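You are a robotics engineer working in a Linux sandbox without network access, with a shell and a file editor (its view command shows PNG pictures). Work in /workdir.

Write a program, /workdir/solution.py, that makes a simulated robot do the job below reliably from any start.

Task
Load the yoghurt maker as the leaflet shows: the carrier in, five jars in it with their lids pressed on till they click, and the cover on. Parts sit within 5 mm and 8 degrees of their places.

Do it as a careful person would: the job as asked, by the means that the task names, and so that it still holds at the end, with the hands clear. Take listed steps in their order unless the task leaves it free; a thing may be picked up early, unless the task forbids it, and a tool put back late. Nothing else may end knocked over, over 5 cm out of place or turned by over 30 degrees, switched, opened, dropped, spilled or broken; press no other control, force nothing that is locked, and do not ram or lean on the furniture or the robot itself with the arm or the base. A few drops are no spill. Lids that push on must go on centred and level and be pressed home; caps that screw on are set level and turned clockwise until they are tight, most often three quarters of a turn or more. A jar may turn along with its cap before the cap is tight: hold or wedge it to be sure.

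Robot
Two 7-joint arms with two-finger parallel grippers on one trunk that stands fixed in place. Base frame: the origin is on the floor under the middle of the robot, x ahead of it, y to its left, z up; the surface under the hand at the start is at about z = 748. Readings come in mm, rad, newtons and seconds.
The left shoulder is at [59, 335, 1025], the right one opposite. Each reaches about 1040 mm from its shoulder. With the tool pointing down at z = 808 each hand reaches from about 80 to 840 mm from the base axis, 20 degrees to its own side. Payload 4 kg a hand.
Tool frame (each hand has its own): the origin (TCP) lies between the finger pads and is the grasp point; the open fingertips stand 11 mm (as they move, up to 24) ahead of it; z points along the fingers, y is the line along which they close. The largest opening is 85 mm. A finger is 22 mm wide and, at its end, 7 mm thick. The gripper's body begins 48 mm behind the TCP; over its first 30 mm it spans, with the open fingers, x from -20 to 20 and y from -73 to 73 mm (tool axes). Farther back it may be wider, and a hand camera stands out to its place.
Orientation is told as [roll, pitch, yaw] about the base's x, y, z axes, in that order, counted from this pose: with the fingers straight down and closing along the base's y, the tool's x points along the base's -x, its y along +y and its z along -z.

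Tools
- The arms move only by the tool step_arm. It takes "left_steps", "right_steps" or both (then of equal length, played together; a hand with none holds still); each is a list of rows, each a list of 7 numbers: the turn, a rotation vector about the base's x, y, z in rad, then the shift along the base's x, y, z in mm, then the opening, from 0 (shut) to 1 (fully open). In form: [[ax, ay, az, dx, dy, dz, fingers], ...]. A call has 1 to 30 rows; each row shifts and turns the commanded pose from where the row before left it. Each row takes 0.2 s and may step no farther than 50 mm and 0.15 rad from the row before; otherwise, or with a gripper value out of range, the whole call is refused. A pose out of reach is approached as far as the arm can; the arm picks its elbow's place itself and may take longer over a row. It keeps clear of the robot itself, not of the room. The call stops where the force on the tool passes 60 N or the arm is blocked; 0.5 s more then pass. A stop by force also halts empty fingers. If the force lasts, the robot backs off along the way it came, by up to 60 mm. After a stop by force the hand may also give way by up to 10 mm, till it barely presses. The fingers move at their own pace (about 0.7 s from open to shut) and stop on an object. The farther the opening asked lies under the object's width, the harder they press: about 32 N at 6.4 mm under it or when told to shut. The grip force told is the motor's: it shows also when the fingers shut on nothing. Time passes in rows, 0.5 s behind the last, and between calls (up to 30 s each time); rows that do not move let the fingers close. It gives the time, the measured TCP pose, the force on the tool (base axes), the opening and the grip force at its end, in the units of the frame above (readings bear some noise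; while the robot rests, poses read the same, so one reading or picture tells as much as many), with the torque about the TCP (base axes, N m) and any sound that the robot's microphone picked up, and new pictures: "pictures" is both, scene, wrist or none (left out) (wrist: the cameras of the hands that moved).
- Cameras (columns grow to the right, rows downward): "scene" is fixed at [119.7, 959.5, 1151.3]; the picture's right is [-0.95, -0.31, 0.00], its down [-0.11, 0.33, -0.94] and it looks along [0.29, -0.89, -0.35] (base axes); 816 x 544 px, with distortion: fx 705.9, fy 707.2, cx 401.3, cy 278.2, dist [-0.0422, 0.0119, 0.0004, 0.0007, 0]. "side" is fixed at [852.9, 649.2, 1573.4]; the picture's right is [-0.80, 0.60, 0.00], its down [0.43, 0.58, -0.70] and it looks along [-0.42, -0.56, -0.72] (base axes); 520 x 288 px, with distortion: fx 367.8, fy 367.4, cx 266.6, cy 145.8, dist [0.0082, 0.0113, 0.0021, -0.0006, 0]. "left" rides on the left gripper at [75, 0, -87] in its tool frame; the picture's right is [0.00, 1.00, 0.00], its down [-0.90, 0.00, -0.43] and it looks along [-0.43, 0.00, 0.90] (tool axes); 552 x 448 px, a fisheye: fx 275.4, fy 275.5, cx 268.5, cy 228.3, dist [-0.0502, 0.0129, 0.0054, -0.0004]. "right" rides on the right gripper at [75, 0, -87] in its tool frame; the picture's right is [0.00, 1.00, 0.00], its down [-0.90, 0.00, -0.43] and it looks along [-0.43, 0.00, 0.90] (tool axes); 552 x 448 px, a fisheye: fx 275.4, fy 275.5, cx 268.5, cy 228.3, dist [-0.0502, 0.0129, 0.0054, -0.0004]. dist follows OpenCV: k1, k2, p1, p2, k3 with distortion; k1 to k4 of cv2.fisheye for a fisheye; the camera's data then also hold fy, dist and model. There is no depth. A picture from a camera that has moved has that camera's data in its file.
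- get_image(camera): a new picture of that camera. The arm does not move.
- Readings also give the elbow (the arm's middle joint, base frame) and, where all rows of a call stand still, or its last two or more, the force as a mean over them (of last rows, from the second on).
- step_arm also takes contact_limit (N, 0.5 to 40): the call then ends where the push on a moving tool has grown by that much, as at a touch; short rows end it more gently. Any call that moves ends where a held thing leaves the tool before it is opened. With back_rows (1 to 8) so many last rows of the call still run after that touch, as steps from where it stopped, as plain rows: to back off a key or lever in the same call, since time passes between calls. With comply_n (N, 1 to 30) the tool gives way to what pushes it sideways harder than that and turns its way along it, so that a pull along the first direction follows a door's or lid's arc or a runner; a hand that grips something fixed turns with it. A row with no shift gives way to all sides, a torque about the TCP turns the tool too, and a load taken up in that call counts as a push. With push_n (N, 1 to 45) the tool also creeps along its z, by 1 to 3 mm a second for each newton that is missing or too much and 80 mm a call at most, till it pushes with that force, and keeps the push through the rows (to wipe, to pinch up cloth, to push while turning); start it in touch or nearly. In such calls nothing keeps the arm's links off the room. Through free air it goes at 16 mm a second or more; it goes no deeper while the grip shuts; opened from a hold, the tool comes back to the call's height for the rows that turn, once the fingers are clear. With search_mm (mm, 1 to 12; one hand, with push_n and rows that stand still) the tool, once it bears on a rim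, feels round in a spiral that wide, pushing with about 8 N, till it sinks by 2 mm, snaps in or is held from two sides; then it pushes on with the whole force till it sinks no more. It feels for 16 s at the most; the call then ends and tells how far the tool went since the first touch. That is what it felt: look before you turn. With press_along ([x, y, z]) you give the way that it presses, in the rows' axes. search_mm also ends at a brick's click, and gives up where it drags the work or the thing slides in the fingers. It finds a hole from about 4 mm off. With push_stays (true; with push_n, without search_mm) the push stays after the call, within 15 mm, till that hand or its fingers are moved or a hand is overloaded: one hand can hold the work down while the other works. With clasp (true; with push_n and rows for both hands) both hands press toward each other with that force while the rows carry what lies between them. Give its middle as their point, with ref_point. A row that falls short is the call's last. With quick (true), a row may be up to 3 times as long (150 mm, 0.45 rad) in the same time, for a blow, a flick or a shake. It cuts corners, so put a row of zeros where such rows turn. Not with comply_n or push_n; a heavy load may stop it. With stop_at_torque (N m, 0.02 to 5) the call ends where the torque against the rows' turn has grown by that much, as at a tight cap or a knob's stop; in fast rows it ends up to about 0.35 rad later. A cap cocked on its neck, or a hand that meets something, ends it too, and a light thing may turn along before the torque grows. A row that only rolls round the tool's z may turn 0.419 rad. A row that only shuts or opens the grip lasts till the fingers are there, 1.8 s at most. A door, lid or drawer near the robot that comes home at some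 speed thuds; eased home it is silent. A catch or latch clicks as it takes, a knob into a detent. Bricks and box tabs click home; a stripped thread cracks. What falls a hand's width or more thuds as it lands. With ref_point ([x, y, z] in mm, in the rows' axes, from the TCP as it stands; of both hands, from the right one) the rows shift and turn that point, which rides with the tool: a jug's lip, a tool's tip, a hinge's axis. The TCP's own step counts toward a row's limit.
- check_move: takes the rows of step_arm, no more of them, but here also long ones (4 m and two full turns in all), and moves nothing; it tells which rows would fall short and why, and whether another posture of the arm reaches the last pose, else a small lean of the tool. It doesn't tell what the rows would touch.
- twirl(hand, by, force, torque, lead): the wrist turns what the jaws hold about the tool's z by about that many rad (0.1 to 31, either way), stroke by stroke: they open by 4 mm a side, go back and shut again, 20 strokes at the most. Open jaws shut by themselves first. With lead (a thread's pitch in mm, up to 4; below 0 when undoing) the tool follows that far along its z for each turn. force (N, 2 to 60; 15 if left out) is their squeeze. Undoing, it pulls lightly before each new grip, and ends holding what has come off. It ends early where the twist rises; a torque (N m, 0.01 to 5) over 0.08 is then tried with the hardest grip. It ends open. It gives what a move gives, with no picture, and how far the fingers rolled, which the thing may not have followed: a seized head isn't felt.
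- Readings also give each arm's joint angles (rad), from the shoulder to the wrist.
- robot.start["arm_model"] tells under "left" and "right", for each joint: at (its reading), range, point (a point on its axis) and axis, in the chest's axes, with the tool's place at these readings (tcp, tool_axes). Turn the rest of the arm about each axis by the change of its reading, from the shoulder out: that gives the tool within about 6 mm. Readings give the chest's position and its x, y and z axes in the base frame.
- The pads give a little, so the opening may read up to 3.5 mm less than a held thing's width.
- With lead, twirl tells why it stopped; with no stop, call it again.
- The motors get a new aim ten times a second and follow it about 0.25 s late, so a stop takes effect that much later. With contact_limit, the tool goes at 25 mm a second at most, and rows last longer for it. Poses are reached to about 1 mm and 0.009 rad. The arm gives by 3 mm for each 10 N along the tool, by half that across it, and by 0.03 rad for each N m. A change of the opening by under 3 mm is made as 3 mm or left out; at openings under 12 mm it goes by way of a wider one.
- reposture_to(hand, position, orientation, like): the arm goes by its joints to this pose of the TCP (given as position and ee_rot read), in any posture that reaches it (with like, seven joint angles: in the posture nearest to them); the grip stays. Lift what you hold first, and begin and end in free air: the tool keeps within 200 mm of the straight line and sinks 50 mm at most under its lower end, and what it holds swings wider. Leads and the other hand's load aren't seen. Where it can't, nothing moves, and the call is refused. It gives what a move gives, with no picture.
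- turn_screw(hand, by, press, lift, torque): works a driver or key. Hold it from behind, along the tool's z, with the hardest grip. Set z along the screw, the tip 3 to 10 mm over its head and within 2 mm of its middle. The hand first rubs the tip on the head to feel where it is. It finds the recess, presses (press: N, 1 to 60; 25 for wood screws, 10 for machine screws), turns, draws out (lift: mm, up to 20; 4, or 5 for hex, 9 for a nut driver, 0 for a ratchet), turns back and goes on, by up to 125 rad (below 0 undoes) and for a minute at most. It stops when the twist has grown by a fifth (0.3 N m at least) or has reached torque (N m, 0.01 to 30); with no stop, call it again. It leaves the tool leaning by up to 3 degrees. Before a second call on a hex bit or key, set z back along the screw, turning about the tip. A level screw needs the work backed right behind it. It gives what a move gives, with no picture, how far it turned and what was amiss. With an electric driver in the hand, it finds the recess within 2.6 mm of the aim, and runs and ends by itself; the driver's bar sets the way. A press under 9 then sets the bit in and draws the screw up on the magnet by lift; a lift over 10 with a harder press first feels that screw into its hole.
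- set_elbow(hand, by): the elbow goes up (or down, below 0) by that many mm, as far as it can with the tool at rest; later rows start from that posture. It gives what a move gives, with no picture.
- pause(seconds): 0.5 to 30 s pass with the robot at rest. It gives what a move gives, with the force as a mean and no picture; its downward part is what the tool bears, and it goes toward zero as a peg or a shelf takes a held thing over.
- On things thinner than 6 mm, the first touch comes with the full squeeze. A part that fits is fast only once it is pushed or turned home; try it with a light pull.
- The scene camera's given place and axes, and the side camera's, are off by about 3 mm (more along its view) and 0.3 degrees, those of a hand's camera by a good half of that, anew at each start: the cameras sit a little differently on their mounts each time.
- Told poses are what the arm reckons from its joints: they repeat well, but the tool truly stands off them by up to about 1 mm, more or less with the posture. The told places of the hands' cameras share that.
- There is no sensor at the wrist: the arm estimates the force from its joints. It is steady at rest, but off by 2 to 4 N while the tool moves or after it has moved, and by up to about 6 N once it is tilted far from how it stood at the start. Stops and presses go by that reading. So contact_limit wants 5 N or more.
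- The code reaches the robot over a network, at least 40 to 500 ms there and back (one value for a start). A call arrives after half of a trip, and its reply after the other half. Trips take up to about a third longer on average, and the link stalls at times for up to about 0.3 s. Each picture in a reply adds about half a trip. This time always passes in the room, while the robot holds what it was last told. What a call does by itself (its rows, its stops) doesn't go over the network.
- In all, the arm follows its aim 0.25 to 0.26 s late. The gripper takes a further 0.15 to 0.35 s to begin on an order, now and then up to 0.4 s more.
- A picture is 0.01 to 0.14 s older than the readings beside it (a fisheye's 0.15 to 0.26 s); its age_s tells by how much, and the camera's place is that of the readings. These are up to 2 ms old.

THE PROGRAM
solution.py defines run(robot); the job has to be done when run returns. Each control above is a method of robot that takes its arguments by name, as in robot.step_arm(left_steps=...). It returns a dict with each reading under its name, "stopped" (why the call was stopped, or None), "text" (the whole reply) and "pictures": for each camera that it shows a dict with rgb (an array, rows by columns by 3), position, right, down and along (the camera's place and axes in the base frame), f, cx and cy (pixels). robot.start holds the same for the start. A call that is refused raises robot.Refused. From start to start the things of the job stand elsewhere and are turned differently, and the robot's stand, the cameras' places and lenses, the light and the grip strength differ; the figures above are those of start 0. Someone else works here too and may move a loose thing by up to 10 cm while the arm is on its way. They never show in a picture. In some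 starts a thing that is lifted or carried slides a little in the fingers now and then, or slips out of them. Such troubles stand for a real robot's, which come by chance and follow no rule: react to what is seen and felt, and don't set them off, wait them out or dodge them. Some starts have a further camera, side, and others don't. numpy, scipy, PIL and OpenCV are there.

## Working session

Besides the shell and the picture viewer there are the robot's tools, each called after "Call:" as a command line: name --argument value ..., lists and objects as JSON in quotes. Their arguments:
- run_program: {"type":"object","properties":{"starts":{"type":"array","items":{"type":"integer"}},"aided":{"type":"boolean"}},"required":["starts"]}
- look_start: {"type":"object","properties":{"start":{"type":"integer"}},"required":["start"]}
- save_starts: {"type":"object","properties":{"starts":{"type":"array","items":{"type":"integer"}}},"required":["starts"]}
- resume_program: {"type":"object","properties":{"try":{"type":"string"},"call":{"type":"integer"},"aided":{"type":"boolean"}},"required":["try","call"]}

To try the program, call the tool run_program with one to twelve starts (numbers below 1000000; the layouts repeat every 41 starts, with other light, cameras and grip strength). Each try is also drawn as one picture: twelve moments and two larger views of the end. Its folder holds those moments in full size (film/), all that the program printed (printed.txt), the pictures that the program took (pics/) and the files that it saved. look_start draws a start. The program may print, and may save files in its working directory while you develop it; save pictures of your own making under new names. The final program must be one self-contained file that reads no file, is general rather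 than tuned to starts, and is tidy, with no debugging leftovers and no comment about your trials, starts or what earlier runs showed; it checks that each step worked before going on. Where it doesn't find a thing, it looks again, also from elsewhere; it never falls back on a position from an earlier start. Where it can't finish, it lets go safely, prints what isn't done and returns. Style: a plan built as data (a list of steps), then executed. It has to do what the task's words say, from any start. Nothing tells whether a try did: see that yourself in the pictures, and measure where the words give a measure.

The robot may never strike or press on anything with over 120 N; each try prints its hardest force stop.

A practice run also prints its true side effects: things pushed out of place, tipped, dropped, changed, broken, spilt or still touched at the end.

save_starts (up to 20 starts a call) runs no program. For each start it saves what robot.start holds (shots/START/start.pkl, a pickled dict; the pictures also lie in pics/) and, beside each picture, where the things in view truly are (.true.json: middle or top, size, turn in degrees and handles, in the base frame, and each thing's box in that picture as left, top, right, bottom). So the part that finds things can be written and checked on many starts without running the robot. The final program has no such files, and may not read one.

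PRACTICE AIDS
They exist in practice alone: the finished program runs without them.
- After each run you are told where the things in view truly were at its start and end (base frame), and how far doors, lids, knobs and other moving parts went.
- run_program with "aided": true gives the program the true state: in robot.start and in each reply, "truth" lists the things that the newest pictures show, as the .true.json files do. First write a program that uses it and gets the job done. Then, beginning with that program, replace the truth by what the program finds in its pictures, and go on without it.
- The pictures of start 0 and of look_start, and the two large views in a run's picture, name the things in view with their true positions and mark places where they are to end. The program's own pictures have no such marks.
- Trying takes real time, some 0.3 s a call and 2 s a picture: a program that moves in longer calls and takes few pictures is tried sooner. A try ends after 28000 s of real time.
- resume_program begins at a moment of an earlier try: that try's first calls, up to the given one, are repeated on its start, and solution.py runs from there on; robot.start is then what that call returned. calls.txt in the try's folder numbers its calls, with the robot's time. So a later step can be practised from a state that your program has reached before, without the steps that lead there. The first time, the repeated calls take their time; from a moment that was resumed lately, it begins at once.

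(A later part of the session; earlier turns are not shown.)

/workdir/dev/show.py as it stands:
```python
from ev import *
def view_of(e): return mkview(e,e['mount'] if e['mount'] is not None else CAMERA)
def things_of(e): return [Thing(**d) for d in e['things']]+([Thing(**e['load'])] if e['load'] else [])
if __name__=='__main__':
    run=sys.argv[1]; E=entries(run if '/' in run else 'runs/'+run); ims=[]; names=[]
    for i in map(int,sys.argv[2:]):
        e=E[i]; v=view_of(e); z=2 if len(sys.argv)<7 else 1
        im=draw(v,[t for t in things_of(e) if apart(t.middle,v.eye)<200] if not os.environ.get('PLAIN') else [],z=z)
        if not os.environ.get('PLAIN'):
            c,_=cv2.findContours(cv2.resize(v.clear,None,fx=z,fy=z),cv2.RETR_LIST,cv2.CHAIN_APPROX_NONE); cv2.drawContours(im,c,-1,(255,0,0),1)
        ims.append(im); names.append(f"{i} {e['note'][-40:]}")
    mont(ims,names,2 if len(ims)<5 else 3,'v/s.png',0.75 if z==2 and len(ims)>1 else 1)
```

Call:
run_program --starts '[0,1,2,4,5,6,7,8,10,11]' --aided true

```text
start 0: the program ran to its end; ended at 1034 s after 486 calls; force stops 0; side effects: none; picture: runs/011_start0/film.png
truly, at the start (base frame, mm): yoghurt maker base middle [547.0, 69.0, 789.0], turned -89.0 degrees; jar carrier middle [556.0, -185.0, 785.0], turned -89.0 degrees; yoghurt jar middle [326.0, 375.0, 794.0], turned -3.0 degrees; yoghurt jar middle [372.0, 288.0, 794.0], turned -12.0 degrees; yoghurt jar middle [374.0, 515.0, 787.0], turned 178.0 degrees; yoghurt jar middle [373.0, 190.0, 794.0], turned -89.0 degrees; yoghurt jar middle [375.0, 107.0, 794.0], turned -89.0 degrees; maker cover middle [543.0, 334.0, 801.0], turned -89.0 degrees; yoghurt lid middle [376.0, 25.0, 767.0], turned -89.0 degrees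; yoghurt lid middle [331.0, -51.0, 767.0], turned 92.0 degrees; yoghurt lid middle [342.0, -138.0, 767.0], turned -1.0 degrees; yoghurt lid middle [379.0, -224.0, 767.0], turned -89.0 degrees; yoghurt lid middle [346.0, -370.0, 762.0], turned 38.0 degrees; bamboo board middle [497.0, 69.0, 754.0], turned -89.0 degrees; yoghurt maker leaflet middle [832.0, -18.0, 881.0], turned -84.0 degrees
truly, at the end (base frame, mm): yoghurt maker base middle [547.0, 69.0, 789.0], turned -89.0 degrees; jar carrier middle [546.0, 67.0, 827.0], turned -89.0 degrees; yoghurt jar middle [527.0, 125.0, 816.0], turned 21.0 degrees; yoghurt jar middle [529.0, 7.0, 816.0], turned -48.0 degrees; yoghurt jar middle [483.0, 65.0, 816.0], turned 98.0 degrees; yoghurt jar middle [597.0, 34.0, 816.0], turned 154.0 degrees; yoghurt jar middle [596.0, 104.0, 816.0], turned -53.0 degrees; maker cover middle [547.0, 69.0, 851.0], turned -99.0 degrees; yoghurt lid middle [596.0, 104.0, 848.0], turned -5.0 degrees; yoghurt lid middle [527.0, 126.0, 849.0], turned 58.0 degrees; yoghurt lid middle [529.0, 7.0, 849.0], turned -49.0 degrees; yoghurt lid middle [597.0, 34.0, 848.0], turned -66.0 degrees; yoghurt lid middle [483.0, 65.0, 848.0], turned 50.0 degrees
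lid 2 pressed on: it slipped out of the fingers

start 1: the program ran to its end; ended at 710 s after 381 calls; force stops 0; side effects: none; picture: runs/011_start1/film.png
truly, at the start (base frame, mm): yoghurt maker base middle [639.0, 98.0, 789.0], turned -92.0 degrees; jar carrier middle [658.0, -184.0, 785.0], turned 87.0 degrees; yoghurt jar middle [492.0, 553.0, 787.0], turned 67.0 degrees; yoghurt jar middle [475.0, 392.0, 794.0], turned -92.0 degrees; yoghurt jar middle [473.0, 309.0, 794.0], turned -92.0 degrees; yoghurt jar middle [470.0, 226.0, 794.0], turned -92.0 degrees; yoghurt jar middle [468.0, 143.0, 794.0], turned -92.0 degrees; maker cover middle [646.0, 363.0, 801.0], turned -92.0 degrees; yoghurt lid middle [466.0, 61.0, 767.0], turned -92.0 degrees; yoghurt lid middle [464.0, -22.0, 767.0], turned -92.0 degrees; yoghurt lid middle [461.0, -105.0, 767.0], turned -92.0 degrees; yoghurt lid middle [435.0, -198.0, 767.0], turned -48.0 degrees; yoghurt lid middle [479.0, -296.0, 767.0], turned 75.0 degrees; bamboo board middle [589.0, 100.0, 754.0], turned -92.0 degrees
truly, at the end (base frame, mm): yoghurt maker base middle [639.0, 98.0, 789.0], turned -92.0 degrees; jar carrier middle [638.0, 97.0, 827.0], turned 123.0 degrees; yoghurt jar middle [576.0, 99.0, 816.0], turned 117.0 degrees; yoghurt jar middle [686.0, 57.0, 816.0], turned -118.0 degrees; yoghurt jar middle [615.0, 38.0, 816.0], turned -92.0 degrees; yoghurt jar middle [623.0, 156.0, 816.0], turned -93.0 degrees; yoghurt jar middle [690.0, 132.0, 816.0], turned -8.0 degrees; maker cover middle [638.0, 99.0, 851.0], turned -120.0 degrees; yoghurt lid middle [576.0, 99.0, 848.0], turned -152.0 degrees; yoghurt lid middle [615.0, 38.0, 848.0], turned -107.0 degrees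; yoghurt lid middle [686.0, 57.0, 848.0], turned -93.0 degrees; yoghurt lid middle [623.0, 156.0, 848.0], turned -50.0 degrees; yoghurt lid middle [690.0, 132.0, 848.0], turned 135.0 degrees

start 2: the program ran to its end; ended at 757 s after 422 calls; force stops 0; side effects: none; picture: runs/011_start2/film.png
truly, at the start (base frame, mm): yoghurt maker base middle [606.0, 44.0, 789.0], turned -90.0 degrees; jar carrier middle [600.0, -327.0, 785.0], turned 104.0 degrees; yoghurt jar middle [464.0, 498.0, 782.0], turned 17.0 degrees; yoghurt jar middle [419.0, 338.0, 794.0], turned -11.0 degrees; yoghurt jar middle [435.0, 251.0, 794.0], turned -90.0 degrees; yoghurt jar middle [435.0, 168.0, 794.0], turned -90.0 degrees; yoghurt jar middle [405.0, 83.0, 794.0], turned 88.0 degrees; maker cover middle [607.0, 309.0, 801.0], turned -90.0 degrees; yoghurt lid middle [488.0, -134.0, 767.0], turned 53.0 degrees; yoghurt lid middle [634.0, -152.0, 767.0], turned 159.0 degrees; yoghurt lid middle [400.0, -162.0, 767.0], turned -164.0 degrees; yoghurt lid middle [394.0, -250.0, 767.0], turned 180.0 degrees; yoghurt lid middle [414.0, -423.0, 755.0], turned -3.0 degrees; bamboo board middle [556.0, 45.0, 754.0], turned -90.0 degrees
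truly, at the end (base frame, mm): yoghurt maker base middle [561.0, -5.0, 789.0], turned -92.0 degrees; jar carrier middle [560.0, -5.0, 827.0], turned 127.0 degrees; yoghurt jar middle [499.0, -6.0, 816.0], turned -42.0 degrees; yoghurt jar middle [540.0, 54.0, 816.0], turned -130.0 degrees; yoghurt jar middle [541.0, -63.0, 816.0], turned -87.0 degrees; yoghurt jar middle [610.0, 32.0, 816.0], turned -78.0 degrees; yoghurt jar middle [612.0, -40.0, 816.0], turned 125.0 degrees; maker cover middle [561.0, -4.0, 851.0], turned -126.0 degrees; yoghurt lid middle [541.0, -63.0, 848.0], turned 54.0 degrees; yoghurt lid middle [610.0, 32.0, 848.0], turned -166.0 degrees; yoghurt lid middle [612.0, -40.0, 848.0], turned -139.0 degrees; yoghurt lid middle [540.0, 54.0, 848.0], turned -109.0 degrees; yoghurt lid middle [499.0, -6.0, 848.0], turned 33.0 degrees
carrier in: the base is not where it was
lid 4 pressed on: it found no way there; nothing moved

start 4: the program ran to its end; ended at 672 s after 383 calls; force stops 0; side effects: none; picture: runs/011_start4/film.png
truly, at the start (base frame, mm): yoghurt maker base middle [692.0, 67.0, 789.0], turned -88.0 degrees; jar carrier middle [696.0, -235.0, 785.0], turned 95.0 degrees; yoghurt jar middle [478.0, 469.0, 794.0], turned 67.0 degrees; yoghurt jar middle [564.0, 516.0, 782.0], turned -54.0 degrees; yoghurt jar middle [514.0, 267.0, 794.0], turned -88.0 degrees; yoghurt jar middle [474.0, 345.0, 794.0], turned 123.0 degrees; yoghurt jar middle [519.0, 101.0, 794.0], turned -88.0 degrees; maker cover middle [684.0, 332.0, 801.0], turned -88.0 degrees; yoghurt lid middle [522.0, 20.0, 767.0], turned -88.0 degrees; yoghurt lid middle [524.0, -63.0, 767.0], turned -88.0 degrees; yoghurt lid middle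 [527.0, -146.0, 767.0], turned -88.0 degrees; yoghurt lid middle [529.0, -229.0, 767.0], turned -88.0 degrees; yoghurt lid middle [520.0, -345.0, 767.0], turned -178.0 degrees; bamboo board middle [642.0, 65.0, 754.0], turned -88.0 degrees
truly, at the end (base frame, mm): yoghurt maker base middle [692.0, 67.0, 789.0], turned -88.0 degrees; jar carrier middle [691.0, 66.0, 827.0], turned 129.0 degrees; yoghurt jar middle [739.0, 106.0, 816.0], turned 34.0 degrees; yoghurt jar middle [629.0, 61.0, 816.0], turned -52.0 degrees; yoghurt jar middle [675.0, 6.0, 816.0], turned -76.0 degrees; yoghurt jar middle [668.0, 124.0, 816.0], turned 114.0 degrees; yoghurt jar middle [741.0, 32.0, 816.0], turned -100.0 degrees; maker cover middle [692.0, 66.0, 851.0], turned -111.0 degrees; yoghurt lid middle [629.0, 61.0, 848.0], turned -38.0 degrees; yoghurt lid middle [675.0, 6.0, 848.0], turned -61.0 degrees; yoghurt lid middle [668.0, 124.0, 848.0], turned -96.0 degrees; yoghurt lid middle [741.0, 32.0, 848.0], turned -120.0 degrees; yoghurt lid middle [739.0, 106.0, 848.0], turned -174.0 degrees

start 5: the program ran to its end; ended at 784 s after 430 calls; force stops 0; side effects: none; picture: runs/011_start5/film.png
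truly, at the start (base frame, mm): yoghurt maker base middle [597.0, -11.0, 789.0], turned -90.0 degrees; jar carrier middle [600.0, -266.0, 785.0], turned -90.0 degrees; yoghurt jar middle [441.0, 454.0, 782.0], turned -49.0 degrees; yoghurt jar middle [427.0, 279.0, 794.0], turned -90.0 degrees; yoghurt jar middle [434.0, 200.0, 794.0], turned 115.0 degrees; yoghurt jar middle [426.0, 113.0, 794.0], turned -90.0 degrees; yoghurt jar middle [444.0, 39.0, 794.0], turned -90.0 degrees; maker cover middle [599.0, 254.0, 801.0], turned -90.0 degrees; yoghurt lid middle [378.0, -51.0, 767.0], turned 75.0 degrees; yoghurt lid middle [424.0, -135.0, 767.0], turned -90.0 degrees; yoghurt lid middle [424.0, -218.0, 767.0], turned -90.0 degrees; yoghurt lid middle [381.0, -317.0, 767.0], turned 84.0 degrees; yoghurt lid middle [461.0, -446.0, 763.0], turned -117.0 degrees; bamboo board middle [547.0, -11.0, 754.0], turned -90.0 degrees
truly, at the end (base frame, mm): yoghurt maker base middle [597.0, -11.0, 789.0], turned -90.0 degrees; jar carrier middle [595.0, -12.0, 827.0], turned -89.0 degrees; yoghurt jar middle [533.0, -12.0, 816.0], turned -13.0 degrees; yoghurt jar middle [576.0, 48.0, 816.0], turned -91.0 degrees; yoghurt jar middle [645.0, 26.0, 816.0], turned 119.0 degrees; yoghurt jar middle [576.0, -71.0, 816.0], turned -77.0 degrees; yoghurt jar middle [647.0, -47.0, 816.0], turned -76.0 degrees; maker cover middle [597.0, -12.0, 851.0], turned -113.0 degrees; yoghurt lid middle [576.0, -72.0, 849.0], turned -175.0 degrees; yoghurt lid middle [647.0, -47.0, 848.0], turned 176.0 degrees; yoghurt lid middle [645.0, 26.0, 848.0], turned -78.0 degrees; yoghurt lid middle [576.0, 48.0, 848.0], turned 135.0 degrees; yoghurt lid middle [533.0, -12.0, 848.0], turned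 112.0 degrees

start 6: the program ran to its end; ended at 1055 s after 535 calls; force stops 0; side effects: none; picture: runs/011_start6/film.png
truly, at the start (base frame, mm): yoghurt maker base middle [643.0, 119.0, 789.0], turned -89.0 degrees; jar carrier middle [636.0, -135.0, 785.0], turned -171.0 degrees; yoghurt jar middle [556.0, 593.0, 774.0], turned -174.0 degrees; yoghurt jar middle [473.0, 520.0, 794.0], turned 78.0 degrees; yoghurt jar middle [468.0, 323.0, 794.0], turned -89.0 degrees; yoghurt jar middle [421.0, 430.0, 794.0], turned -15.0 degrees; yoghurt jar middle [440.0, 164.0, 794.0], turned -157.0 degrees; maker cover middle [640.0, 384.0, 801.0], turned -89.0 degrees; yoghurt lid middle [471.0, 75.0, 767.0], turned -89.0 degrees; yoghurt lid middle [431.0, -7.0, 767.0], turned -137.0 degrees; yoghurt lid middle [473.0, -91.0, 767.0], turned -89.0 degrees; yoghurt lid middle [464.0, -215.0, 767.0], turned -105.0 degrees; yoghurt lid middle [454.0, -335.0, 755.0], turned 51.0 degrees; bamboo board middle [593.0, 118.0, 754.0], turned -89.0 degrees
truly, at the end (base frame, mm): yoghurt maker base middle [643.0, 119.0, 789.0], turned -89.0 degrees; jar carrier middle [641.0, 118.0, 827.0], turned -162.0 degrees; yoghurt jar middle [578.0, 117.0, 816.0], turned 77.0 degrees; yoghurt jar middle [692.0, 153.0, 816.0], turned 121.0 degrees; yoghurt jar middle [622.0, 59.0, 816.0], turned 9.0 degrees; yoghurt jar middle [623.0, 177.0, 816.0], turned 44.0 degrees; yoghurt jar middle [690.0, 82.0, 816.0], turned -142.0 degrees; maker cover middle [642.0, 119.0, 851.0], turned -117.0 degrees; yoghurt lid middle [690.0, 82.0, 848.0], turned -67.0 degrees; yoghurt lid middle [623.0, 177.0, 848.0], turned -124.0 degrees; yoghurt lid middle [622.0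, 60.0, 849.0], turned -101.0 degrees; yoghurt lid middle [692.0, 153.0, 848.0], turned -106.0 degrees; yoghurt lid middle [578.0, 117.0, 848.0], turned -88.0 degrees
jar 4 in: the jar does not go into its place

start 7: the program ran to its end; ended at 818 s after 411 calls; force stops 0; side effects: none; picture: runs/011_start7/film.png
truly, at the start (base frame, mm): yoghurt maker base middle [631.0, -7.0, 789.0], turned -90.0 degrees; jar carrier middle [636.0, -346.0, 785.0], turned 65.0 degrees; yoghurt jar middle [431.0, 399.0, 794.0], turned -18.0 degrees; yoghurt jar middle [415.0, 306.0, 794.0], turned 156.0 degrees; yoghurt jar middle [733.0, 153.0, 794.0], turned -56.0 degrees; yoghurt jar middle [432.0, 124.0, 794.0], turned 17.0 degrees; yoghurt jar middle [608.0, 154.0, 794.0], turned -147.0 degrees; maker cover middle [618.0, 320.0, 801.0], turned -4.0 degrees; yoghurt lid middle [467.0, 9.0, 767.0], turned -73.0 degrees; yoghurt lid middle [459.0, -132.0, 767.0], turned -90.0 degrees; yoghurt lid middle [459.0, -215.0, 767.0], turned -90.0 degrees; yoghurt lid middle [459.0, -298.0, 767.0], turned -90.0 degrees; yoghurt lid middle [446.0, -469.0, 755.0], turned -52.0 degrees; bamboo board middle [581.0, -7.0, 754.0], turned -90.0 degrees
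truly, at the end (base frame, mm): yoghurt maker base middle [631.0, -7.0, 789.0], turned -90.0 degrees; jar carrier middle [630.0, -8.0, 827.0], turned 126.0 degrees; yoghurt jar middle [680.0, -45.0, 816.0], turned -19.0 degrees; yoghurt jar middle [568.0, -8.0, 816.0], turned -157.0 degrees; yoghurt jar middle [610.0, 51.0, 816.0], turned -107.0 degrees; yoghurt jar middle [611.0, -67.0, 816.0], turned 27.0 degrees; yoghurt jar middle [681.0, 28.0, 816.0], turned -170.0 degrees; maker cover middle [630.0, -7.0, 851.0], turned -42.0 degrees; yoghurt lid middle [610.0, 51.0, 848.0], turned -133.0 degrees; yoghurt lid middle [612.0, -67.0, 849.0], turned -8.0 degrees; yoghurt lid middle [681.0, -44.0, 849.0], turned -91.0 degrees; yoghurt lid middle [681.0, 28.0, 848.0], turned -6.0 degrees; yoghurt lid middle [568.0, -8.0, 848.0], turned 102.0 degrees
carrier in: the carrier is not where it was

start 8: the program ran to its end; ended at 752 s after 436 calls; force stops 0; side effects: none; picture: runs/011_start8/film.png
truly, at the start (base frame, mm): yoghurt maker base middle [592.0, 33.0, 789.0], turned -91.0 degrees; jar carrier middle [618.0, -222.0, 785.0], turned -97.0 degrees; yoghurt jar middle [433.0, 487.0, 782.0], turned 126.0 degrees; yoghurt jar middle [397.0, 380.0, 794.0], turned -179.0 degrees; yoghurt jar middle [425.0, 302.0, 794.0], turned 90.0 degrees; yoghurt jar middle [421.0, 158.0, 794.0], turned -91.0 degrees; yoghurt jar middle [383.0, 59.0, 794.0], turned 28.0 degrees; maker cover middle [596.0, 278.0, 801.0], turned 81.0 degrees; yoghurt lid middle [381.0, -28.0, 767.0], turned -84.0 degrees; yoghurt lid middle [415.0, -125.0, 767.0], turned -53.0 degrees; yoghurt lid middle [462.0, -423.0, 755.0], turned 16.0 degrees; yoghurt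 lid middle [442.0, -218.0, 767.0], turned -6.0 degrees; yoghurt lid middle [435.0, -336.0, 767.0], turned 27.0 degrees; bamboo board middle [542.0, 33.0, 754.0], turned -91.0 degrees; yoghurt maker leaflet middle [885.0, 62.0, 881.0], turned -86.0 degrees
truly, at the end (base frame, mm): yoghurt maker base middle [592.0, 33.0, 789.0], turned -91.0 degrees; jar carrier middle [591.0, 33.0, 827.0], turned -89.0 degrees; yoghurt jar middle [529.0, 31.0, 816.0], turned 22.0 degrees; yoghurt jar middle [640.0, 70.0, 816.0], turned 159.0 degrees; yoghurt jar middle [572.0, 92.0, 816.0], turned 89.0 degrees; yoghurt jar middle [573.0, -28.0, 816.0], turned -88.0 degrees; yoghurt jar middle [643.0, -2.0, 816.0], turned 73.0 degrees; maker cover middle [591.0, 33.0, 851.0], turned 47.0 degrees; yoghurt lid middle [573.0, -28.0, 848.0], turned -120.0 degrees; yoghurt lid middle [643.0, -2.0, 848.0], turned -41.0 degrees; yoghurt lid middle [529.0, 31.0, 848.0], turned -31.0 degrees; yoghurt lid middle [640.0, 70.0, 848.0], turned -5.0 degrees; yoghurt lid middle [572.0, 92.0, 848.0], turned 98.0 degrees
jar 5 in: it slipped out of the fingers

start 10: the program ran to its end; ended at 958 s after 541 calls; force stops 0; side effects: none; picture: runs/011_start10/film.png
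truly, at the start (base frame, mm): yoghurt maker base middle [540.0, 90.0, 789.0], turned -90.0 degrees; jar carrier middle [545.0, -165.0, 785.0], turned -90.0 degrees; yoghurt jar middle [348.0, 453.0, 794.0], turned 20.0 degrees; yoghurt jar middle [321.0, 538.0, 782.0], turned 115.0 degrees; yoghurt jar middle [368.0, 296.0, 794.0], turned -90.0 degrees; yoghurt jar middle [328.0, 225.0, 794.0], turned 1.0 degrees; yoghurt jar middle [444.0, 264.0, 794.0], turned 169.0 degrees; maker cover middle [566.0, 424.0, 801.0], turned -86.0 degrees; yoghurt lid middle [368.0, 48.0, 767.0], turned -90.0 degrees; yoghurt lid middle [368.0, -35.0, 767.0], turned -90.0 degrees; yoghurt lid middle [368.0, -118.0, 767.0], turned -90.0 degrees; yoghurt lid middle [395.0, -230.0, 767.0], turned 26.0 degrees; yoghurt lid middle [393.0, -327.0, 767.0], turned -92.0 degrees; bamboo board middle [490.0, 90.0, 754.0], turned -90.0 degrees
truly, at the end (base frame, mm): yoghurt maker base middle [540.0, 90.0, 789.0], turned -90.0 degrees; jar carrier middle [540.0, 89.0, 827.0], turned -88.0 degrees; yoghurt jar middle [588.0, 127.0, 816.0], turned 128.0 degrees; yoghurt jar middle [520.0, 148.0, 816.0], turned 91.0 degrees; yoghurt jar middle [523.0, 29.0, 816.0], turned -113.0 degrees; yoghurt jar middle [478.0, 88.0, 816.0], turned 44.0 degrees; yoghurt jar middle [593.0, 55.0, 816.0], turned -165.0 degrees; maker cover middle [539.0, 90.0, 851.0], turned -121.0 degrees; yoghurt lid middle [520.0, 148.0, 848.0], turned -161.0 degrees; yoghurt lid middle [523.0, 29.0, 848.0], turned -125.0 degrees; yoghurt lid middle [588.0, 127.0, 848.0], turned -89.0 degrees; yoghurt lid middle [593.0, 55.0, 849.0], turned 40.0 degrees; yoghurt lid middle [478.0, 88.0, 848.0], turned -170.0 degrees
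jar 2 in: the jar does not go into its place
jar 5 in: it slipped out of the fingers

start 11: the program ran to its end; ended at 911 s after 519 calls; force stops 0; side effects: none; picture: runs/011_start11/film.png
truly, at the start (base frame, mm): yoghurt maker base middle [706.0, 51.0, 789.0], turned 94.0 degrees; jar carrier middle [687.0, -223.0, 785.0], turned -91.0 degrees; yoghurt jar middle [571.0, 483.0, 782.0], turned 107.0 degrees; yoghurt jar middle [523.0, 326.0, 794.0], turned -91.0 degrees; yoghurt jar middle [521.0, 243.0, 794.0], turned -91.0 degrees; yoghurt jar middle [519.0, 160.0, 794.0], turned -91.0 degrees; yoghurt jar middle [488.0, 402.0, 794.0], turned 155.0 degrees; maker cover middle [695.0, 297.0, 801.0], turned -91.0 degrees; yoghurt lid middle [481.0, 5.0, 767.0], turned -82.0 degrees; yoghurt lid middle [525.0, -80.0, 767.0], turned -98.0 degrees; yoghurt lid middle [511.0, -171.0, 767.0], turned -91.0 degrees; yoghurt lid middle [578.0, -410.0, 762.0], turned -3.0 degrees; yoghurt lid middle [494.0, -413.0, 755.0], turned 161.0 degrees; bamboo board middle [638.0, 34.0, 754.0], turned -91.0 degrees
truly, at the end (base frame, mm): yoghurt maker base middle [706.0, 51.0, 789.0], turned 94.0 degrees; jar carrier middle [704.0, 51.0, 827.0], turned -54.0 degrees; yoghurt jar middle [654.0, 87.0, 816.0], turned 86.0 degrees; yoghurt jar middle [722.0, -9.0, 816.0], turned -79.0 degrees; yoghurt jar middle [655.0, 15.0, 816.0], turned -77.0 degrees; yoghurt jar middle [721.0, 111.0, 816.0], turned -105.0 degrees; yoghurt jar middle [764.0, 51.0, 816.0], turned -180.0 degrees; maker cover middle [705.0, 52.0, 851.0], turned -114.0 degrees; yoghurt lid middle [721.0, 111.0, 848.0], turned -70.0 degrees; yoghurt lid middle [764.0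, 51.0, 848.0], turned -97.0 degrees; yoghurt lid middle [722.0, -9.0, 848.0], turned -115.0 degrees; yoghurt lid middle [654.0, 88.0, 849.0], turned 57.0 degrees; yoghurt lid middle [655.0, 15.0, 848.0], turned -5.0 degrees
find the base's label: the base's label is not in sight
```

```bash
cd /workdir; ls runs/011_start0; for s in 0 8; do echo "== $s"; grep -B14 -A32 -m1 '!!' runs/011_start$s/dev.txt | grep -v -E '#.* (repo|step . n[679] )' | cut -c1-230 | sed 's/q\[[^]]*\]//'; done
```

```text
calls.txt
dev.txt
film
film.png
log.pkl
pics
printed.txt
solution.py
== 0
    #250 t544 step r n22  [599.3 86.7 890.5] F[1 -2 0] gap 85.2   
  fit confirm<load jar pic59 s0.75 moved [-1.0 0.8 0.0] err [-0.7 -0.3 0.0] tilt 0/0
 take lid right lean 32 take 12 give 97 merit 10.2 from [377 26 760] to [596 103 841]
    #252 t548 step r n12  [369.6 24.2 903.2] F[1 -3 -2] gap 85.2   
  fit confirm<take lid pic60 s0.69 moved [-2.4 -0.7 0.0] err [-1.8 0.0 0.5] tilt 0/0
    #254 t550 step r n1  [369.7 24.2 903.4] F[1 -3 -2] gap 73.2   
    #255 t551 step r n2  [367.5 23.3 902.1] F[-1 -3 -2] gap 73.2   
    #256 t556 step r n24 {'contact_limit': 10} [367.3 23.7 784.4] F[1 -2 -1] gap 73.2   
  fit confirm<take lid pic61 s0.66 moved [1.3 -0.1 0.0] err [-0.6 -0.1 0.5] tilt 0/0
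    #258 t558 step r n2  [368.6 23.4 784.8] F[2 -2 -3] gap 73.2   
    #259 t560 step r n1  [368.5 23.4 784.7] F[2 -2 -3] gap 56.0   
    #260 t562 step r n5  [368.2 23.3 888.2] F[0 -4 -2] gap 0.0  stopped in row 4 (right hand): the held thing left the tool 
  !! note: it slipped out of the fingers
  !! move: it slipped out of the fingers
  !! take: it slipped out of the fingers
 free_hands
    #261 t564 step r n2  [368.5 23.5 902.6] F[1 -3 -2] gap 0.0   
    #262 t568 step r n8  [383.9 -268.4 1040.5] F[-1 -2 1] gap 0.0   
    #264 t580 step l n1  [400.3 560.0 1040.4] F[-0 0 1] gap 85.2   
    #274 t597 step r n1  [400.2 -559.6 1039.4] F[-1 -3 0] gap 85.2   
  stock cover [543 335 760] s0.73 err [-0.3 1.4 -0.5] tilt 0/0
  stock lid [342 -137 760] s0.87 err [0.0 0.8 0.5] tilt 0/0
  stock lid [370 24 760] s0.86 err [-0.2 0.3 0.5] tilt 0/0
  stock lid [330 -51 760] s0.77 err [-0.5 0.5 0.5] tilt 0/0
  stock lid [346 -369 755] s0.68 err [-0.8 -0.4 0.4] tilt 15/15
  stock base [546 70 760] s0.54 err [-0.7 0.6 0.0] tilt 0/0 yaw 0.0
  stock carrier [547 68 802] s0.00 err [0.7 1.2 0.0] tilt 0/0 yaw 0.5
  stock jar [598 35 782] s0.00 err [0.6 0.8 0.0] tilt 0/0
  stock jar [596 105 782] s0.00 err [0.2 1.0 0.0] tilt 0/0
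  stock jar [530 10 782] s0.00 err [0.8 2.0 0.0] tilt 0/0
  stock jar [527 128 782] s0.00 err [0.4 2.1 0.0] tilt 0/0
  stock jar [484 66 782] s0.00 err [0.1 0.9 0.0] tilt 0/0
  stock lid [598 35 841] s0.00 err [0.6 0.8 -0.5] tilt 0/0
STEP lid 2 pressed on #282
== 8
    #169 t304 step l n1  [400.1 559.8 1040.5] F[-1 -0 -0] gap 85.0   
    #170 t307 step l n14  [485.5 32.0 889.5] F[-0 1 -0] gap 85.0   
  fit confirm<load carrier pic44 s0.78 moved [0.0 -0.5 0.0] err [0.0 1.3 0.0] tilt 0/0 yaw 0.1
 take jar left lean 18 take -48 give 1 merit 7.3 from [427 396 760] to [529 34 782]
    #172 t310 step l n10  [427.3 396.9 903.2] F[-1 -0 0] gap 85.0   
  fit confirm<take jar pic45 s0.78 moved [0.3 0.4 0.0] err [-0.5 0.6 0.0] tilt 0/0
    #174 t312 step l n1  [427.5 396.9 903.2] F[-1 -0 0] gap 70.6   
    #175 t313 step l n2  [426.6 397.4 902.6] F[-1 1 0] gap 70.6   
    #176 t317 step l n17 {'contact_limit': 10} [426.6 397.2 820.8] F[0 -0 0] gap 70.6   
  fit confirm<take jar pic46 s0.59 moved [0.2 0.9 0.0] err [-0.4 1.5 0.0] tilt 0/0
    #178 t318 step l n2  [427.6 398.1 820.7] F[-0 -0 0] gap 70.6   
    #179 t320 step l n1  [427.2 398.1 820.8] F[-0 -0 0] gap 53.0   
    #180 t322 step l n5  [426.9 397.6 936.8] F[-0 1 0] gap 42.9  stopped in row 5 (left hand): the held thing left the tool thud
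  !! note: it slipped out of the fingers
  !! move: it slipped out of the fingers
  !! take: it slipped out of the fingers
 free_hands
    #181 t323 step l n3  [412.7 480.0 1039.5] F[0 0 -0] gap 0.0   
    #183 t329 step l n1  [399.9 560.2 1040.5] F[1 0 0] gap 85.0   
  stock cover [598 280 760] s0.77 err [1.6 1.6 -0.5] tilt 0/0
  stock jar [412 389 760] s0.74 err [0.4 0.4 0.0] tilt 0/0
  stock lid [436 -335 760] s0.85 err [0.6 0.8 0.5] tilt 0/0
  stock lid [417 -124 760] s0.85 err [2.0 1.2 0.5] tilt 0/0
  stock lid [444 -217 760] s0.83 err [1.6 0.8 0.5] tilt 0/0
  stock lid [382 -27 760] s0.82 err [1.4 0.8 0.5] tilt 0/0
  stock lid [464 -422 748] s0.76 err [1.8 0.9 0.5] tilt 0/0
  stock base [593 34 760] s0.69 err [0.9 1.0 0.0] tilt 0/0 yaw 2.0
  stock carrier [593 36 802] s0.00 err [1.8 3.4 0.0] tilt 0/0 yaw 0.1
  stock jar [645 1 782] s0.00 err [2.0 3.2 0.0] tilt 0/0
  stock jar [641 73 782] s0.00 err [1.4 2.9 0.0] tilt 0/0
  stock jar [575 -25 782] s0.00 err [2.3 1.8 0.0] tilt 0/0
  stock jar [574 95 782] s0.00 err [2.1 3.1 0.0] tilt 0/0
STEP jar 5 in #200
    #202 t358 step l n14  [487.2 32.9 889.1] F[0 0 0] gap 85.0   
  fit confirm<load carrier pic55 s0.78 moved [-1.6 -2.4 0.0] err [0.2 1.0 0.0] tilt 0/0 yaw 0.0
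```

```bash
cd /workdir && for s in 0 1 2 4 5 6 7 8 10 11; do echo "== $s"; grep inhand runs/011_start$s/dev.txt | awk '{gsub(/[][]/,""); if ($5*$5+$6*$6>6 || $7*$7>4 || $9 !~ /^[01]\/[01]$/) print}'; done
```

```text
== 0
== 1
== 2
  inhand pic89 lid err -1.4 2.1 0.1 tilt 1/1
== 4
== 5
== 6
== 7
== 8
  inhand pic36 jar err -0.4 2.5 0.2 tilt 0/0
== 10
  inhand pic27 jar err -0.3 -0.6 6.3 tilt 1/0
== 11
```

```bash
cd /workdir && f(){ grep -B$2 -A$3 -m$4 "$5" runs/011_start$1/dev.txt | cut -c1-200 | sed 's/q\[[^]]*\]//; s/{.contact_limit.: \([0-9]*\)}/c\1/; s/stopped in row [0-9]* ([a-z]* hand)://'; }; echo == 6;  f 6 62 3 1 '!!' | head -30; echo == 10; f 10 8 12 1 'inhand pic27'; echo; f 10 5 14 1 '!! note'; echo == 2; f 2 3 3 1 '!!'; grep -B6 -A6 -m2 'STEP lid 4' runs/011_start2/dev.txt | cut -c1-170| head -40; cat runs/011_start2/calls.txt | grep -i -B2 -A2 refus
```

```text
== 6
    #136 t273 step l n5  [421.5 428.9 936.4] F[-2 -1 -2] gap 54.0   
 set_down
    #137 t276 step l n15  [469.8 419.8 937.9] F[-2 -0 -1] gap 54.0   
    #138 t281 step l n21 c10 [469.0 419.4 837.5] F[-2 -1 -3] gap 54.0   
    #139 t284 step l n13 c7 [469.5 419.3 820.9] F[-2 -2 -1] gap 54.0   CONTACT 
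    #140 t286 step l n4 c7 [469.8 419.7 820.8] F[-1 -2 -2] gap 54.0   CONTACT 
  let go at [470.8 419.2 759.7]
    #141 t287 step l n1  [469.7 419.8 820.8] F[-1 -2 -0] gap 63.2   
    #142 t289 step l n3  [469.7 418.9 897.0] F[-2 -2 -0] gap 63.2   
    #143 t290 step l n4  [434.3 489.8 1039.7] F[-1 -1 -3] gap 63.2   
    #144 t295 repo l n0  [399.7 560.2 1039.6] F[-4 -1 0] gap 63.2   
    #145 t296 step l n1  [399.7 560.2 1039.7] F[-4 -0 0] gap 85.2   
    #146 t300 step l n15  [602.5 215.6 889.7] F[-0 -1 -0] gap 85.2   
  fit confirm<load carrier pic39 s0.69 moved [-0.4 0.3 0.0] err [0.3 -0.1 0.0] tilt 0/0 yaw -0.2
 take jar left lean 18 take 48 give -60 merit 13.8 from [471 419 760] to [623 178 782]
    #148 t304 step l n15  [471.1 418.7 902.5] F[0 0 -2] gap 85.2   
  fit confirm<take jar pic40 s0.85 moved [-0.9 -0.2 0.0] err [-1.0 -0.1 0.0] tilt 0/0
    #150 t306 step l n1  [471.3 418.4 902.4] F[0 1 -2] gap 70.0   
    #151 t307 step l n2  [469.6 418.9 902.7] F[-0 -1 0] gap 70.0   
    #152 t311 step l n17 c10 [470.0 418.8 820.8] F[-2 -1 0] gap 70.0   
  fit confirm<take jar pic41 s0.76 moved [1.0 -0.2 0.0] err [0.0 -0.3 0.0] tilt 0/0
    #154 t313 step l n2  [469.5 417.7 821.1] F[-2 -1 -1] gap 70.0   
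    #155 t315 step l n1  [469.6 417.6 821.2] F[-1 -2 -0] gap 53.2   
    #156 t317 step l n5  [469.7 417.9 937.8] F[-0 0 -4] gap 53.2   
 seat
    #157 t320 step l n15  [622.6 178.2 936.6] F[-1 -1 -2] gap 53.2   
  inhand pic42 jar err [0.6 0.6 -0.6] tilt 0/0
    #159 t324 step l n14 c10 [621.2 179.9 870.8] F[1 -2 -2] gap 52.8   
    #160 t326 step l n2  [621.3 179.9 871.3] F[1 -1 -2] gap 52.8   
    #161 t329 step l n18 c7 [620.7 179.5 849.6] F[-2 -1 -1] gap 52.8   CONTACT 
== 10
    #79 t142 step l n2  [348.9 452.9 902.3] F[-0 -1 0] gap 70.1   
    #80 t146 step l n17 c10 [348.5 452.8 818.9] F[0 -1 1] gap 70.1   
  fit confirm<take jar pic26 s0.39 moved [0.4 -0.4 0.0] err [0.2 0.6 0.0] tilt 0/0
    #82 t148 step l n2  [349.3 452.7 819.7] F[1 -1 -0] gap 70.1   
    #83 t149 step l n1  [349.2 452.6 819.7] F[1 -1 0] gap 53.3   
    #84 t151 step l n5  [348.9 451.6 935.3] F[-0 -1 -3] gap 53.3   
 seat
    #85 t154 step l n15  [588.5 128.6 935.0] F[1 1 -2] gap 52.8   
  inhand pic27 jar err [-0.3 -0.6 6.3] tilt 1/0
    #87 t158 step l n14 c10 [588.7 129.1 869.4] F[1 -0 -2] gap 52.8   
    #88 t159 step l n2  [588.7 129.2 869.3] F[0 -0 -2] gap 52.8   
    #89 t163 step l n17 c7 [588.6 128.7 848.0] F[1 -1 -3] gap 52.8   CONTACT 
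    #90 t164 step l n7 c7 [588.7 128.8 848.0] F[1 -1 -2] gap 52.8   CONTACT 
    #91 t165 step l n2  [588.3 129.1 855.7] F[1 -1 -3] gap 52.8   
    #92 t166 step l n3 c10 [591.2 129.3 869.8] F[1 -1 -4] gap 52.8   
    #93 t167 step l n2  [591.2 128.0 870.1] F[2 -0 -4] gap 52.8   
    #94 t170 step l n18 c7 [591.1 128.3 854.0] F[1 0 -2] gap 52.8   CONTACT 
    #95 t172 step l n10 c7 [591.3 128.2 854.1] F[1 0 -2] gap 52.8   CONTACT 
    #96 t173 step l n2  [590.3 128.9 861.7] F[1 -0 -3] gap 52.8   
    #97 t174 step l n2 c10 [586.0 128.3 869.5] F[1 1 -4] gap 52.8   
    #98 t175 step l n2  [586.1 129.9 869.6] F[0 1 -3] gap 52.8   

    #277 t502 step r n17 c10 [373.9 206.5 821.7] F[1 1 2] gap 70.1   
  fit confirm<take jar pic64 s0.46 moved [-0.4 0.4 0.0] err [0.1 1.6 0.0] tilt 0/0
    #279 t503 step r n2  [374.0 206.4 820.8] F[1 1 3] gap 70.1   
    #280 t505 step r n1  [373.8 206.3 820.9] F[1 1 2] gap 54.0   
    #281 t506 step r n5  [373.8 205.8 935.7] F[1 -1 -0] gap 27.6   the held thing left the tool 
  !! note: it slipped out of the fingers
  !! move: it slipped out of the fingers
  !! take: it slipped out of the fingers
 free_hands
    #282 t508 step r n9  [387.3 -177.0 1039.4] F[1 0 1] gap 0.0   
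    #283 t514 repo r n0  [400.6 -560.0 1040.3] F[1 1 0] gap 0.0   
    #284 t516 step l n1  [399.6 560.0 1040.0] F[-1 0 0] gap 84.7   
    #285 t518 step l n7  [379.8 450.3 1039.9] F[-0 1 -1] gap 84.7   
    #287 t520 step l n9  [380.1 130.0 1039.7] F[1 0 1] gap 84.7   
    #289 t522 step l n6  [600.4 130.4 1040.2] F[-0 0 -0] gap 84.7   
    #291 t525 step l n9  [599.5 450.2 1040.9] F[0 0 -0] gap 84.7   
    #293 t527 repo l n0  [399.6 560.6 1039.8] F[0 0 0] gap 84.7   
    #294 t529 step r n1  [400.0 -559.8 1040.0] F[-0 -0 -0] gap 85.2   
    #295 t531 step r n7  [380.4 -449.7 1040.6] F[0 -1 -0] gap 85.2   
    #297 t534 step r n9  [379.9 -129.6 1039.3] F[0 -1 0] gap 85.2   
== 2
    #305 t553 step r n2  [537.4 -67.3 901.9] F[-3 3 1] gap 0.0 q[-0.4 0.7 -0.8 1.8 -0.1 0.4 1.1]  
    #306 t556 step r n13 {'contact_limit': 7} [538.1 -67.6 882.3] F[-3 2 2] gap 0.0 q[-0.3 0.8 -0.8 1.9 -0.1 0.3 1.2] stopped in row 13 (right hand): CONTACT 
    #307 t558 step r n3 {'contact_limit': 7} [538.2 -67.6 882.3] F[-2 3 1] gap 0.0 q[-0.3 0.8 -0.8 1.9 -0.1 0.3 1.2] stopped in row 3 (right hand): CONTACT 
    #308 t559 step r n5 {'push_n': 24} [537.6 -68.1 880.9] F[-3 1 26] gap 0.0 q[-0.4 0.8 -0.8 1.9 -0.1 0.3 1.2]  snap
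    #309 t560 step r n2  [535.0 -68.9 888.9] F[-1 2 -0] gap 0.0 q[-0.4 0.8 -0.8 1.9 -0.1 0.3 1.1]  
    #310 t562 step r n2  [537.7 -68.5 902.9] F[-2 2 -1] gap 0.0 q[-0.4 0.7 -0.8 1.9 -0.1 0.4 1.1]  
STEP lid 4 pressed on #310
    #311 t564 step r n7  [468.5 -314.4 1040.0] F[-0 3 -0] gap 0.0 q[-1.3 0.5 -1.2 1.8 -0.2 1.0 1.5]  
 free_hands
    #312 t569 repo r n0  [399.8 -560.0 1039.6] F[1 3 1] gap 0.0 q[-0.6 0.3 -0.0 1.6 0.0 1.3 0.0]  
    #313 t571 step l n1  [399.7 559.8 1040.0] F[-2 2 0] gap 85.1 q[-0.6 0.3 -0.1 1.6 0.0 1.3 0.0]  
    #314 t573 step l n7  [379.6 449.5 1039.7] F[-2 0 -0] gap 85.1 q[-0.6 0.0 -0.2 1.9 -0.1 1.1 0.4]  
    #316 t576 step l n9  [380.4 130.6 1040.2] F[-1 2 -1] gap 85.1 q[0.0 0.1 -0.7 1.8 0.2 1.2 -0.8]  
--
  stock jar [543 -60 782] s0.00 err [2.4 2.7 0.0] tilt 0/0
  stock jar [544 55 782] s0.00 err [3.9 1.4 0.0] tilt 0/0
  stock jar [502 -5 782] s0.00 err [3.3 1.2 0.0] tilt 0/0
  stock lid [616 -38 841] s0.00 err [3.6 1.6 0.5] tilt 0/0
  stock lid [612 34 841] s0.00 err [2.2 2.2 -0.5] tilt 0/0
  stock lid [543 -60 841] s0.00 err [2.4 1.7 -0.5] tilt 0/0
STEP lid 4 pressed on #331
    #332 t600 repo r n0  [399.3 -560.8 1039.9] F[0 1 -1] gap 85.1 q[-0.6 0.3 0.0 1.6 -0.0 1.3 0.0]  
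    #333 t604 step l n18  [540.8 60.0 890.4] F[-0 1 1] gap 85.1 q[-0.2 0.7 -0.8 2.0 0.0 0.1 0.7]  
  fit confirm<load jar pic81 s0.83 moved [-3.7 -0.7 0.0] err [0.2 0.7 0.0] tilt 0/0
 take lid left lean 38 take -131 give -59 merit 10.9 from [393 -249 760] to [544 55 841]
    #335 t607 step l n11  [398.6 -243.5 902.5] F[-2 2 1] gap 85.1 q[0.4 1.2 -1.0 1.0 0.3 1.1 1.3]  
  fit confirm<take lid pic82 s0.83 moved [2.3 -0.7 0.0] err [1.7 0.0 0.5] tilt 0/0
```

```bash
cd /workdir && f(){ grep -B$2 -A$3 -m$4 "$5" runs/011_start$1/dev.txt | cut -c1-200 | sed 's/q\[[^]]*\]//; s/{.contact_limit.: \([0-9]*\)}/c\1/; s/stopped in row [0-9]* ([a-z]* hand)://'; }; f 6 0 55 1 'inhand pic42' | grep -E 'c7|!!|let go|set_down'; echo;  f 10 0 55 1 'inhand pic27' | grep -E 'c7|!!|let go|set_down'; echo; grep -A12 'STEP find' runs/011_start11/dev.txt | cut -c1-150; grep -h -c CONTACT runs/011_*/dev.txt; grep -E '!!|fit confirm<(take carrier|load base)' runs/011_start{2,7}/dev.txt; python3 dev/show.py 011_start6 41 42; cp v/s.png v/a.png;  python3 dev/show.py 011_start10 26 27; python3 -c "
import cv2,numpy as np
cv2.imwrite('v/s.png',np.vstack([cv2.imread('v/a.png'),cv2.imread('v/s.png')]))"
```

```text
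    #161 t329 step l n18 c7 [620.7 179.5 849.6] F[-2 -1 -1] gap 52.8   CONTACT 
    #162 t331 step l n7 c7 [620.7 179.6 849.6] F[-2 -1 -1] gap 52.8   CONTACT 
    #166 t338 step l n18 c7 [623.9 179.8 849.5] F[1 -2 -2] gap 52.8   CONTACT 
    #167 t340 step l n7 c7 [623.9 179.7 849.5] F[2 -2 -2] gap 52.8   CONTACT 
    #171 t348 step l n18 c7 [618.1 179.3 849.6] F[-2 -2 -2] gap 52.8   CONTACT 
    #172 t349 step l n7 c7 [618.4 179.0 849.6] F[-2 -2 -3] gap 52.8   CONTACT 
    #176 t357 step l n18 c7 [623.1 181.7 849.6] F[-1 -2 -2] gap 52.8   CONTACT 
    #177 t358 step l n7 c7 [622.7 181.8 849.6] F[-2 -2 -0] gap 52.8   CONTACT 
    #181 t366 step l n18 c7 [619.9 178.2 849.5] F[-2 -4 -1] gap 52.8   CONTACT 
    #182 t368 step l n7 c7 [619.9 178.2 849.5] F[-3 -4 -0] gap 52.8   CONTACT 
    #186 t375 step l n17 c7 [619.4 181.3 849.7] F[1 -2 -2] gap 52.8   CONTACT 
    #187 t377 step l n7 c7 [619.9 181.6 849.7] F[-0 -1 -1] gap 52.8   CONTACT 
    #191 t384 step l n18 c7 [622.4 176.8 849.6] F[-1 -3 -3] gap 52.8   CONTACT 
    #192 t386 step l n7 c7 [622.5 177.0 849.6] F[-1 -3 -3] gap 52.8   CONTACT 
  !! seat: the jar does not go into its place
 set_down
    #197 t399 step l n12 c7 [469.2 420.1 827.8] F[-2 1 0] gap 52.8   CONTACT 
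    #198 t400 step l n8 c7 [469.0 419.8 827.9] F[-0 -3 -3] gap 52.8   CONTACT 
  let go at [470.3 418.9 766.7]

    #89 t163 step l n17 c7 [588.6 128.7 848.0] F[1 -1 -3] gap 52.8   CONTACT 
    #90 t164 step l n7 c7 [588.7 128.8 848.0] F[1 -1 -2] gap 52.8   CONTACT 
    #94 t170 step l n18 c7 [591.1 128.3 854.0] F[1 0 -2] gap 52.8   CONTACT 
    #95 t172 step l n10 c7 [591.3 128.2 854.1] F[1 0 -2] gap 52.8   CONTACT 
    #99 t178 step l n17 c7 [585.8 129.9 854.2] F[1 -1 -2] gap 52.8   CONTACT 
    #100 t179 step l n10 c7 [586.2 129.7 854.2] F[1 -1 -2] gap 52.8   CONTACT 
    #104 t185 step l n18 c7 [590.5 131.3 854.1] F[1 0 -3] gap 52.8   CONTACT 
    #105 t186 step l n10 c7 [590.5 131.3 854.1] F[1 0 -3] gap 52.8   CONTACT 
    #109 t192 step l n17 c7 [587.0 126.5 854.2] F[1 0 -2] gap 52.8   CONTACT 
    #110 t194 step l n10 c7 [587.2 126.4 854.3] F[1 0 -2] gap 52.8   CONTACT 
    #114 t200 step l n18 c7 [587.4 130.9 854.0] F[1 -0 -3] gap 52.8   CONTACT 
    #115 t201 step l n10 c7 [586.9 131.0 854.1] F[2 0 -2] gap 52.8   CONTACT 
    #119 t207 step l n17 c7 [590.1 126.8 854.0] F[1 0 -3] gap 52.8   CONTACT 
    #120 t208 step l n10 c7 [590.6 126.6 854.0] F[1 0 -3] gap 52.8   CONTACT 
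  !! seat: the jar does not go into its place
 set_down
    #125 t221 step l n12 c7 [372.0 448.5 832.4] F[0 -0 -3] gap 52.8   CONTACT 
    #126 t222 step l n11 c7 [372.1 448.6 832.5] F[0 -0 -2] gap 52.8   CONTACT 
  let go at [370.7 449.2 772.8]

STEP find the base's label #19
    #20 t43 step r n15  [436.6 124.6 897.6] F[0 0 0] gap 85.2 q[0.5 0.7 -0.7 1.5 0.6 0.9 -0.5]  
    #22 t46 step r n9  [449.1 -58.6 890.8] F[2 3 -0] gap 85.2 q[0.8 0.4 -0.0 2.1 1.0 0.5 -1.7]  
    #24 t49 step r n7  [424.3 -308.6 1039.5] F[3 3 2] gap 85.2 q[0.5 -0.2 0.3 2.2 0.2 0.6 -0.3]  
    #25 t52 repo r n0  [399.9 -560.2 1039.8] F[1 2 0] gap 85.2 q[-0.6 0.3 -0.0 1.6 0.0 1.3 0.0]  
    #26 t55 step l n10  [613.3 307.1 896.7] F[-0 -2 1] gap 85.2 q[-0.1 0.6 -0.2 1.6 0.2 0.7 -0.2]  
    #28 t57 step l n5  [506.2 433.5 1041.4] F[1 -2 0] gap 85.2 q[-0.5 0.2 -0.3 1.7 -0.0 1.0 0.2]  
    #29 t59 repo l n0  [399.6 560.5 1040.3] F[1 -2 2] gap 85.2 q[-0.6 0.3 -0.1 1.6 0.0 1.3 0.0]  
    #30 t62 step r n11  [611.1 -203.6 897.8] F[2 1 0] gap 85.2 q[0.1 0.6 -0.2 1.6 0.3 0.7 -0.5]  
    #32 t64 step r n9  [490.9 98.7 897.2] F[2 -0 3] gap 85.2 q[0.5 0.7 -0.4 1.4 0.4 0.8 -0.2]  
    #34 t66 step r n5  [478.7 -54.0 897.5] F[1 1 2] gap 85.2 q[0.4 0.5 -0.3 1.8 0.4 0.6 -0.5]  
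    #36 t69 step r n7  [439.2 -306.4 1040.4] F[2 1 2] gap 85.2 q[-0.4 0.0 -0.3 1.9 -0.1 1.0 0.5]  
    #37 t71 repo r n0  [399.2 -560.3 1039.8] F[3 2 3] gap 85.2 q[-0.6 0.3 0.0 1.6 -0.0 1.3 0.0]  
--
STEP find the base's label #70
    #71 t132 step r n15  [436.3 123.2 897.8] F[2 -1 0] gap 85.2 q[0.5 0.7 -0.7 1.5 0.6 0.9 -0.5]  
    #73 t135 step r n9  [448.7 -58.3 890.5] F[2 4 1] gap 85.2 q[0.8 0.4 -0.1 2.1 1.0 0.5 -1.7]  
    #75 t138 step r n7  [423.7 -309.3 1040.3] F[2 1 1] gap 85.2 q[0.5 -0.2 0.3 2.2 0.2 0.6 -0.3]  
    #76 t142 repo r n0  [399.8 -560.4 1040.0] F[1 3 0] gap 85.2 q[-0.6 0.3 -0.0 1.6 0.0 1.3 0.0]  
    #77 t144 step l n10  [612.5 306.9 897.2] F[-1 -0 1] gap 85.2 q[-0.1 0.6 -0.2 1.6 0.2 0.7 -0.2]  
    #79 t146 step l n5  [505.8 433.4 1040.1] F[0 -3 0] gap 85.2 q[-0.5 0.2 -0.3 1.7 -0.0 1.0 0.2]  
    #80 t148 repo l n0  [399.7 560.2 1040.5] F[0 -2 0] gap 85.2 q[-0.6 0.3 -0.0 1.6 0.0 1.3 0.0]  
    #81 t151 step r n11  [610.9 -203.6 896.8] F[4 1 2] gap 85.2 q[0.1 0.6 -0.2 1.6 0.3 0.7 -0.5]  
    #83 t154 step r n9  [490.5 98.7 897.5] F[1 2 -2] gap 85.2 q[0.5 0.7 -0.4 1.4 0.4 0.8 -0.2]  
    #85 t156 step r n5  [479.2 -53.7 897.9] F[3 2 0] gap 85.2 q[0.4 0.5 -0.3 1.8 0.4 0.6 -0.5]  
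    #87 t158 step r n7  [438.6 -307.2 1040.6] F[3 1 0] gap 85.2 q[-0.4 0.0 -0.3 1.9 -0.1 1.0 0.5]  
    #88 t160 repo r n0  [399.7 -560.2 1040.0] F[2 2 2] gap 85.2 q[-0.6 0.3 0.0 1.6 -0.0 1.3 0.0]  
38
28
56
30
33
26
36
48
29
26
runs/011_start2/dev.txt:  fit confirm<load base pic13 s0.10 moved [-3.7 -3.6 0.0] err [41.3 46.9 0.0] tilt 0/0 yaw 3.0
runs/011_start2/dev.txt:  fit confirm<load base pic22 s0.46 moved [-3.5 -0.9 0.0] err [-3.8 0.1 0.0] tilt 0/0 yaw 3.0
runs/011_start2/dev.txt:  fit confirm<take carrier pic23 s0.80 moved [-0.0 0.4 0.0] err [-0.7 3.0 0.0] tilt 0/0 yaw 0.5
runs/011_start2/dev.txt:  fit confirm<take carrier pic24 s0.73 moved [-0.1 -0.2 0.0] err [-0.8 2.8 0.0] tilt 0/0 yaw 0.6
runs/011_start2/dev.txt:  fit confirm<load base pic91 s0.59 moved [-0.2 0.8 0.0] err [-0.4 1.7 0.0] tilt 0/0 yaw 3.0
runs/011_start7/dev.txt:  fit confirm<load base pic13 s0.63 moved [0.0 0.3 0.0] err [-0.7 -0.2 0.0] tilt 0/0 yaw -1.0
runs/011_start7/dev.txt:  fit confirm<take carrier pic14 s0.77 moved [0.3 0.5 0.0] err [0.3 -0.2 0.0] tilt 0/0 yaw 0.3
runs/011_start7/dev.txt:  fit confirm<take carrier pic15 s0.01 moved [14.6 -10.5 0.0] err [52.0 -74.7 0.0] tilt 0/0 yaw 11.1
runs/011_start7/dev.txt:  !! take: the carrier is not where it was
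runs/011_start7/dev.txt:  fit confirm<load base pic24 s0.51 moved [-0.7 -0.2 0.0] err [-1.5 -0.5 0.0] tilt 0/0 yaw -1.0
runs/011_start7/dev.txt:  fit confirm<take carrier pic25 s0.82 moved [0.2 0.5 0.0] err [-0.0 0.3 0.0] tilt 0/0 yaw -0.2
runs/011_start7/dev.txt:  fit confirm<take carrier pic26 s0.72 moved [-0.1 0.9 0.0] err [-0.1 1.1 0.0] tilt 0/0 yaw -0.4
runs/011_start7/dev.txt:  fit confirm<load base pic85 s0.51 moved [-0.8 1.4 0.0] err [-2.3 0.9 0.0] tilt 0/0 yaw -1.0
```

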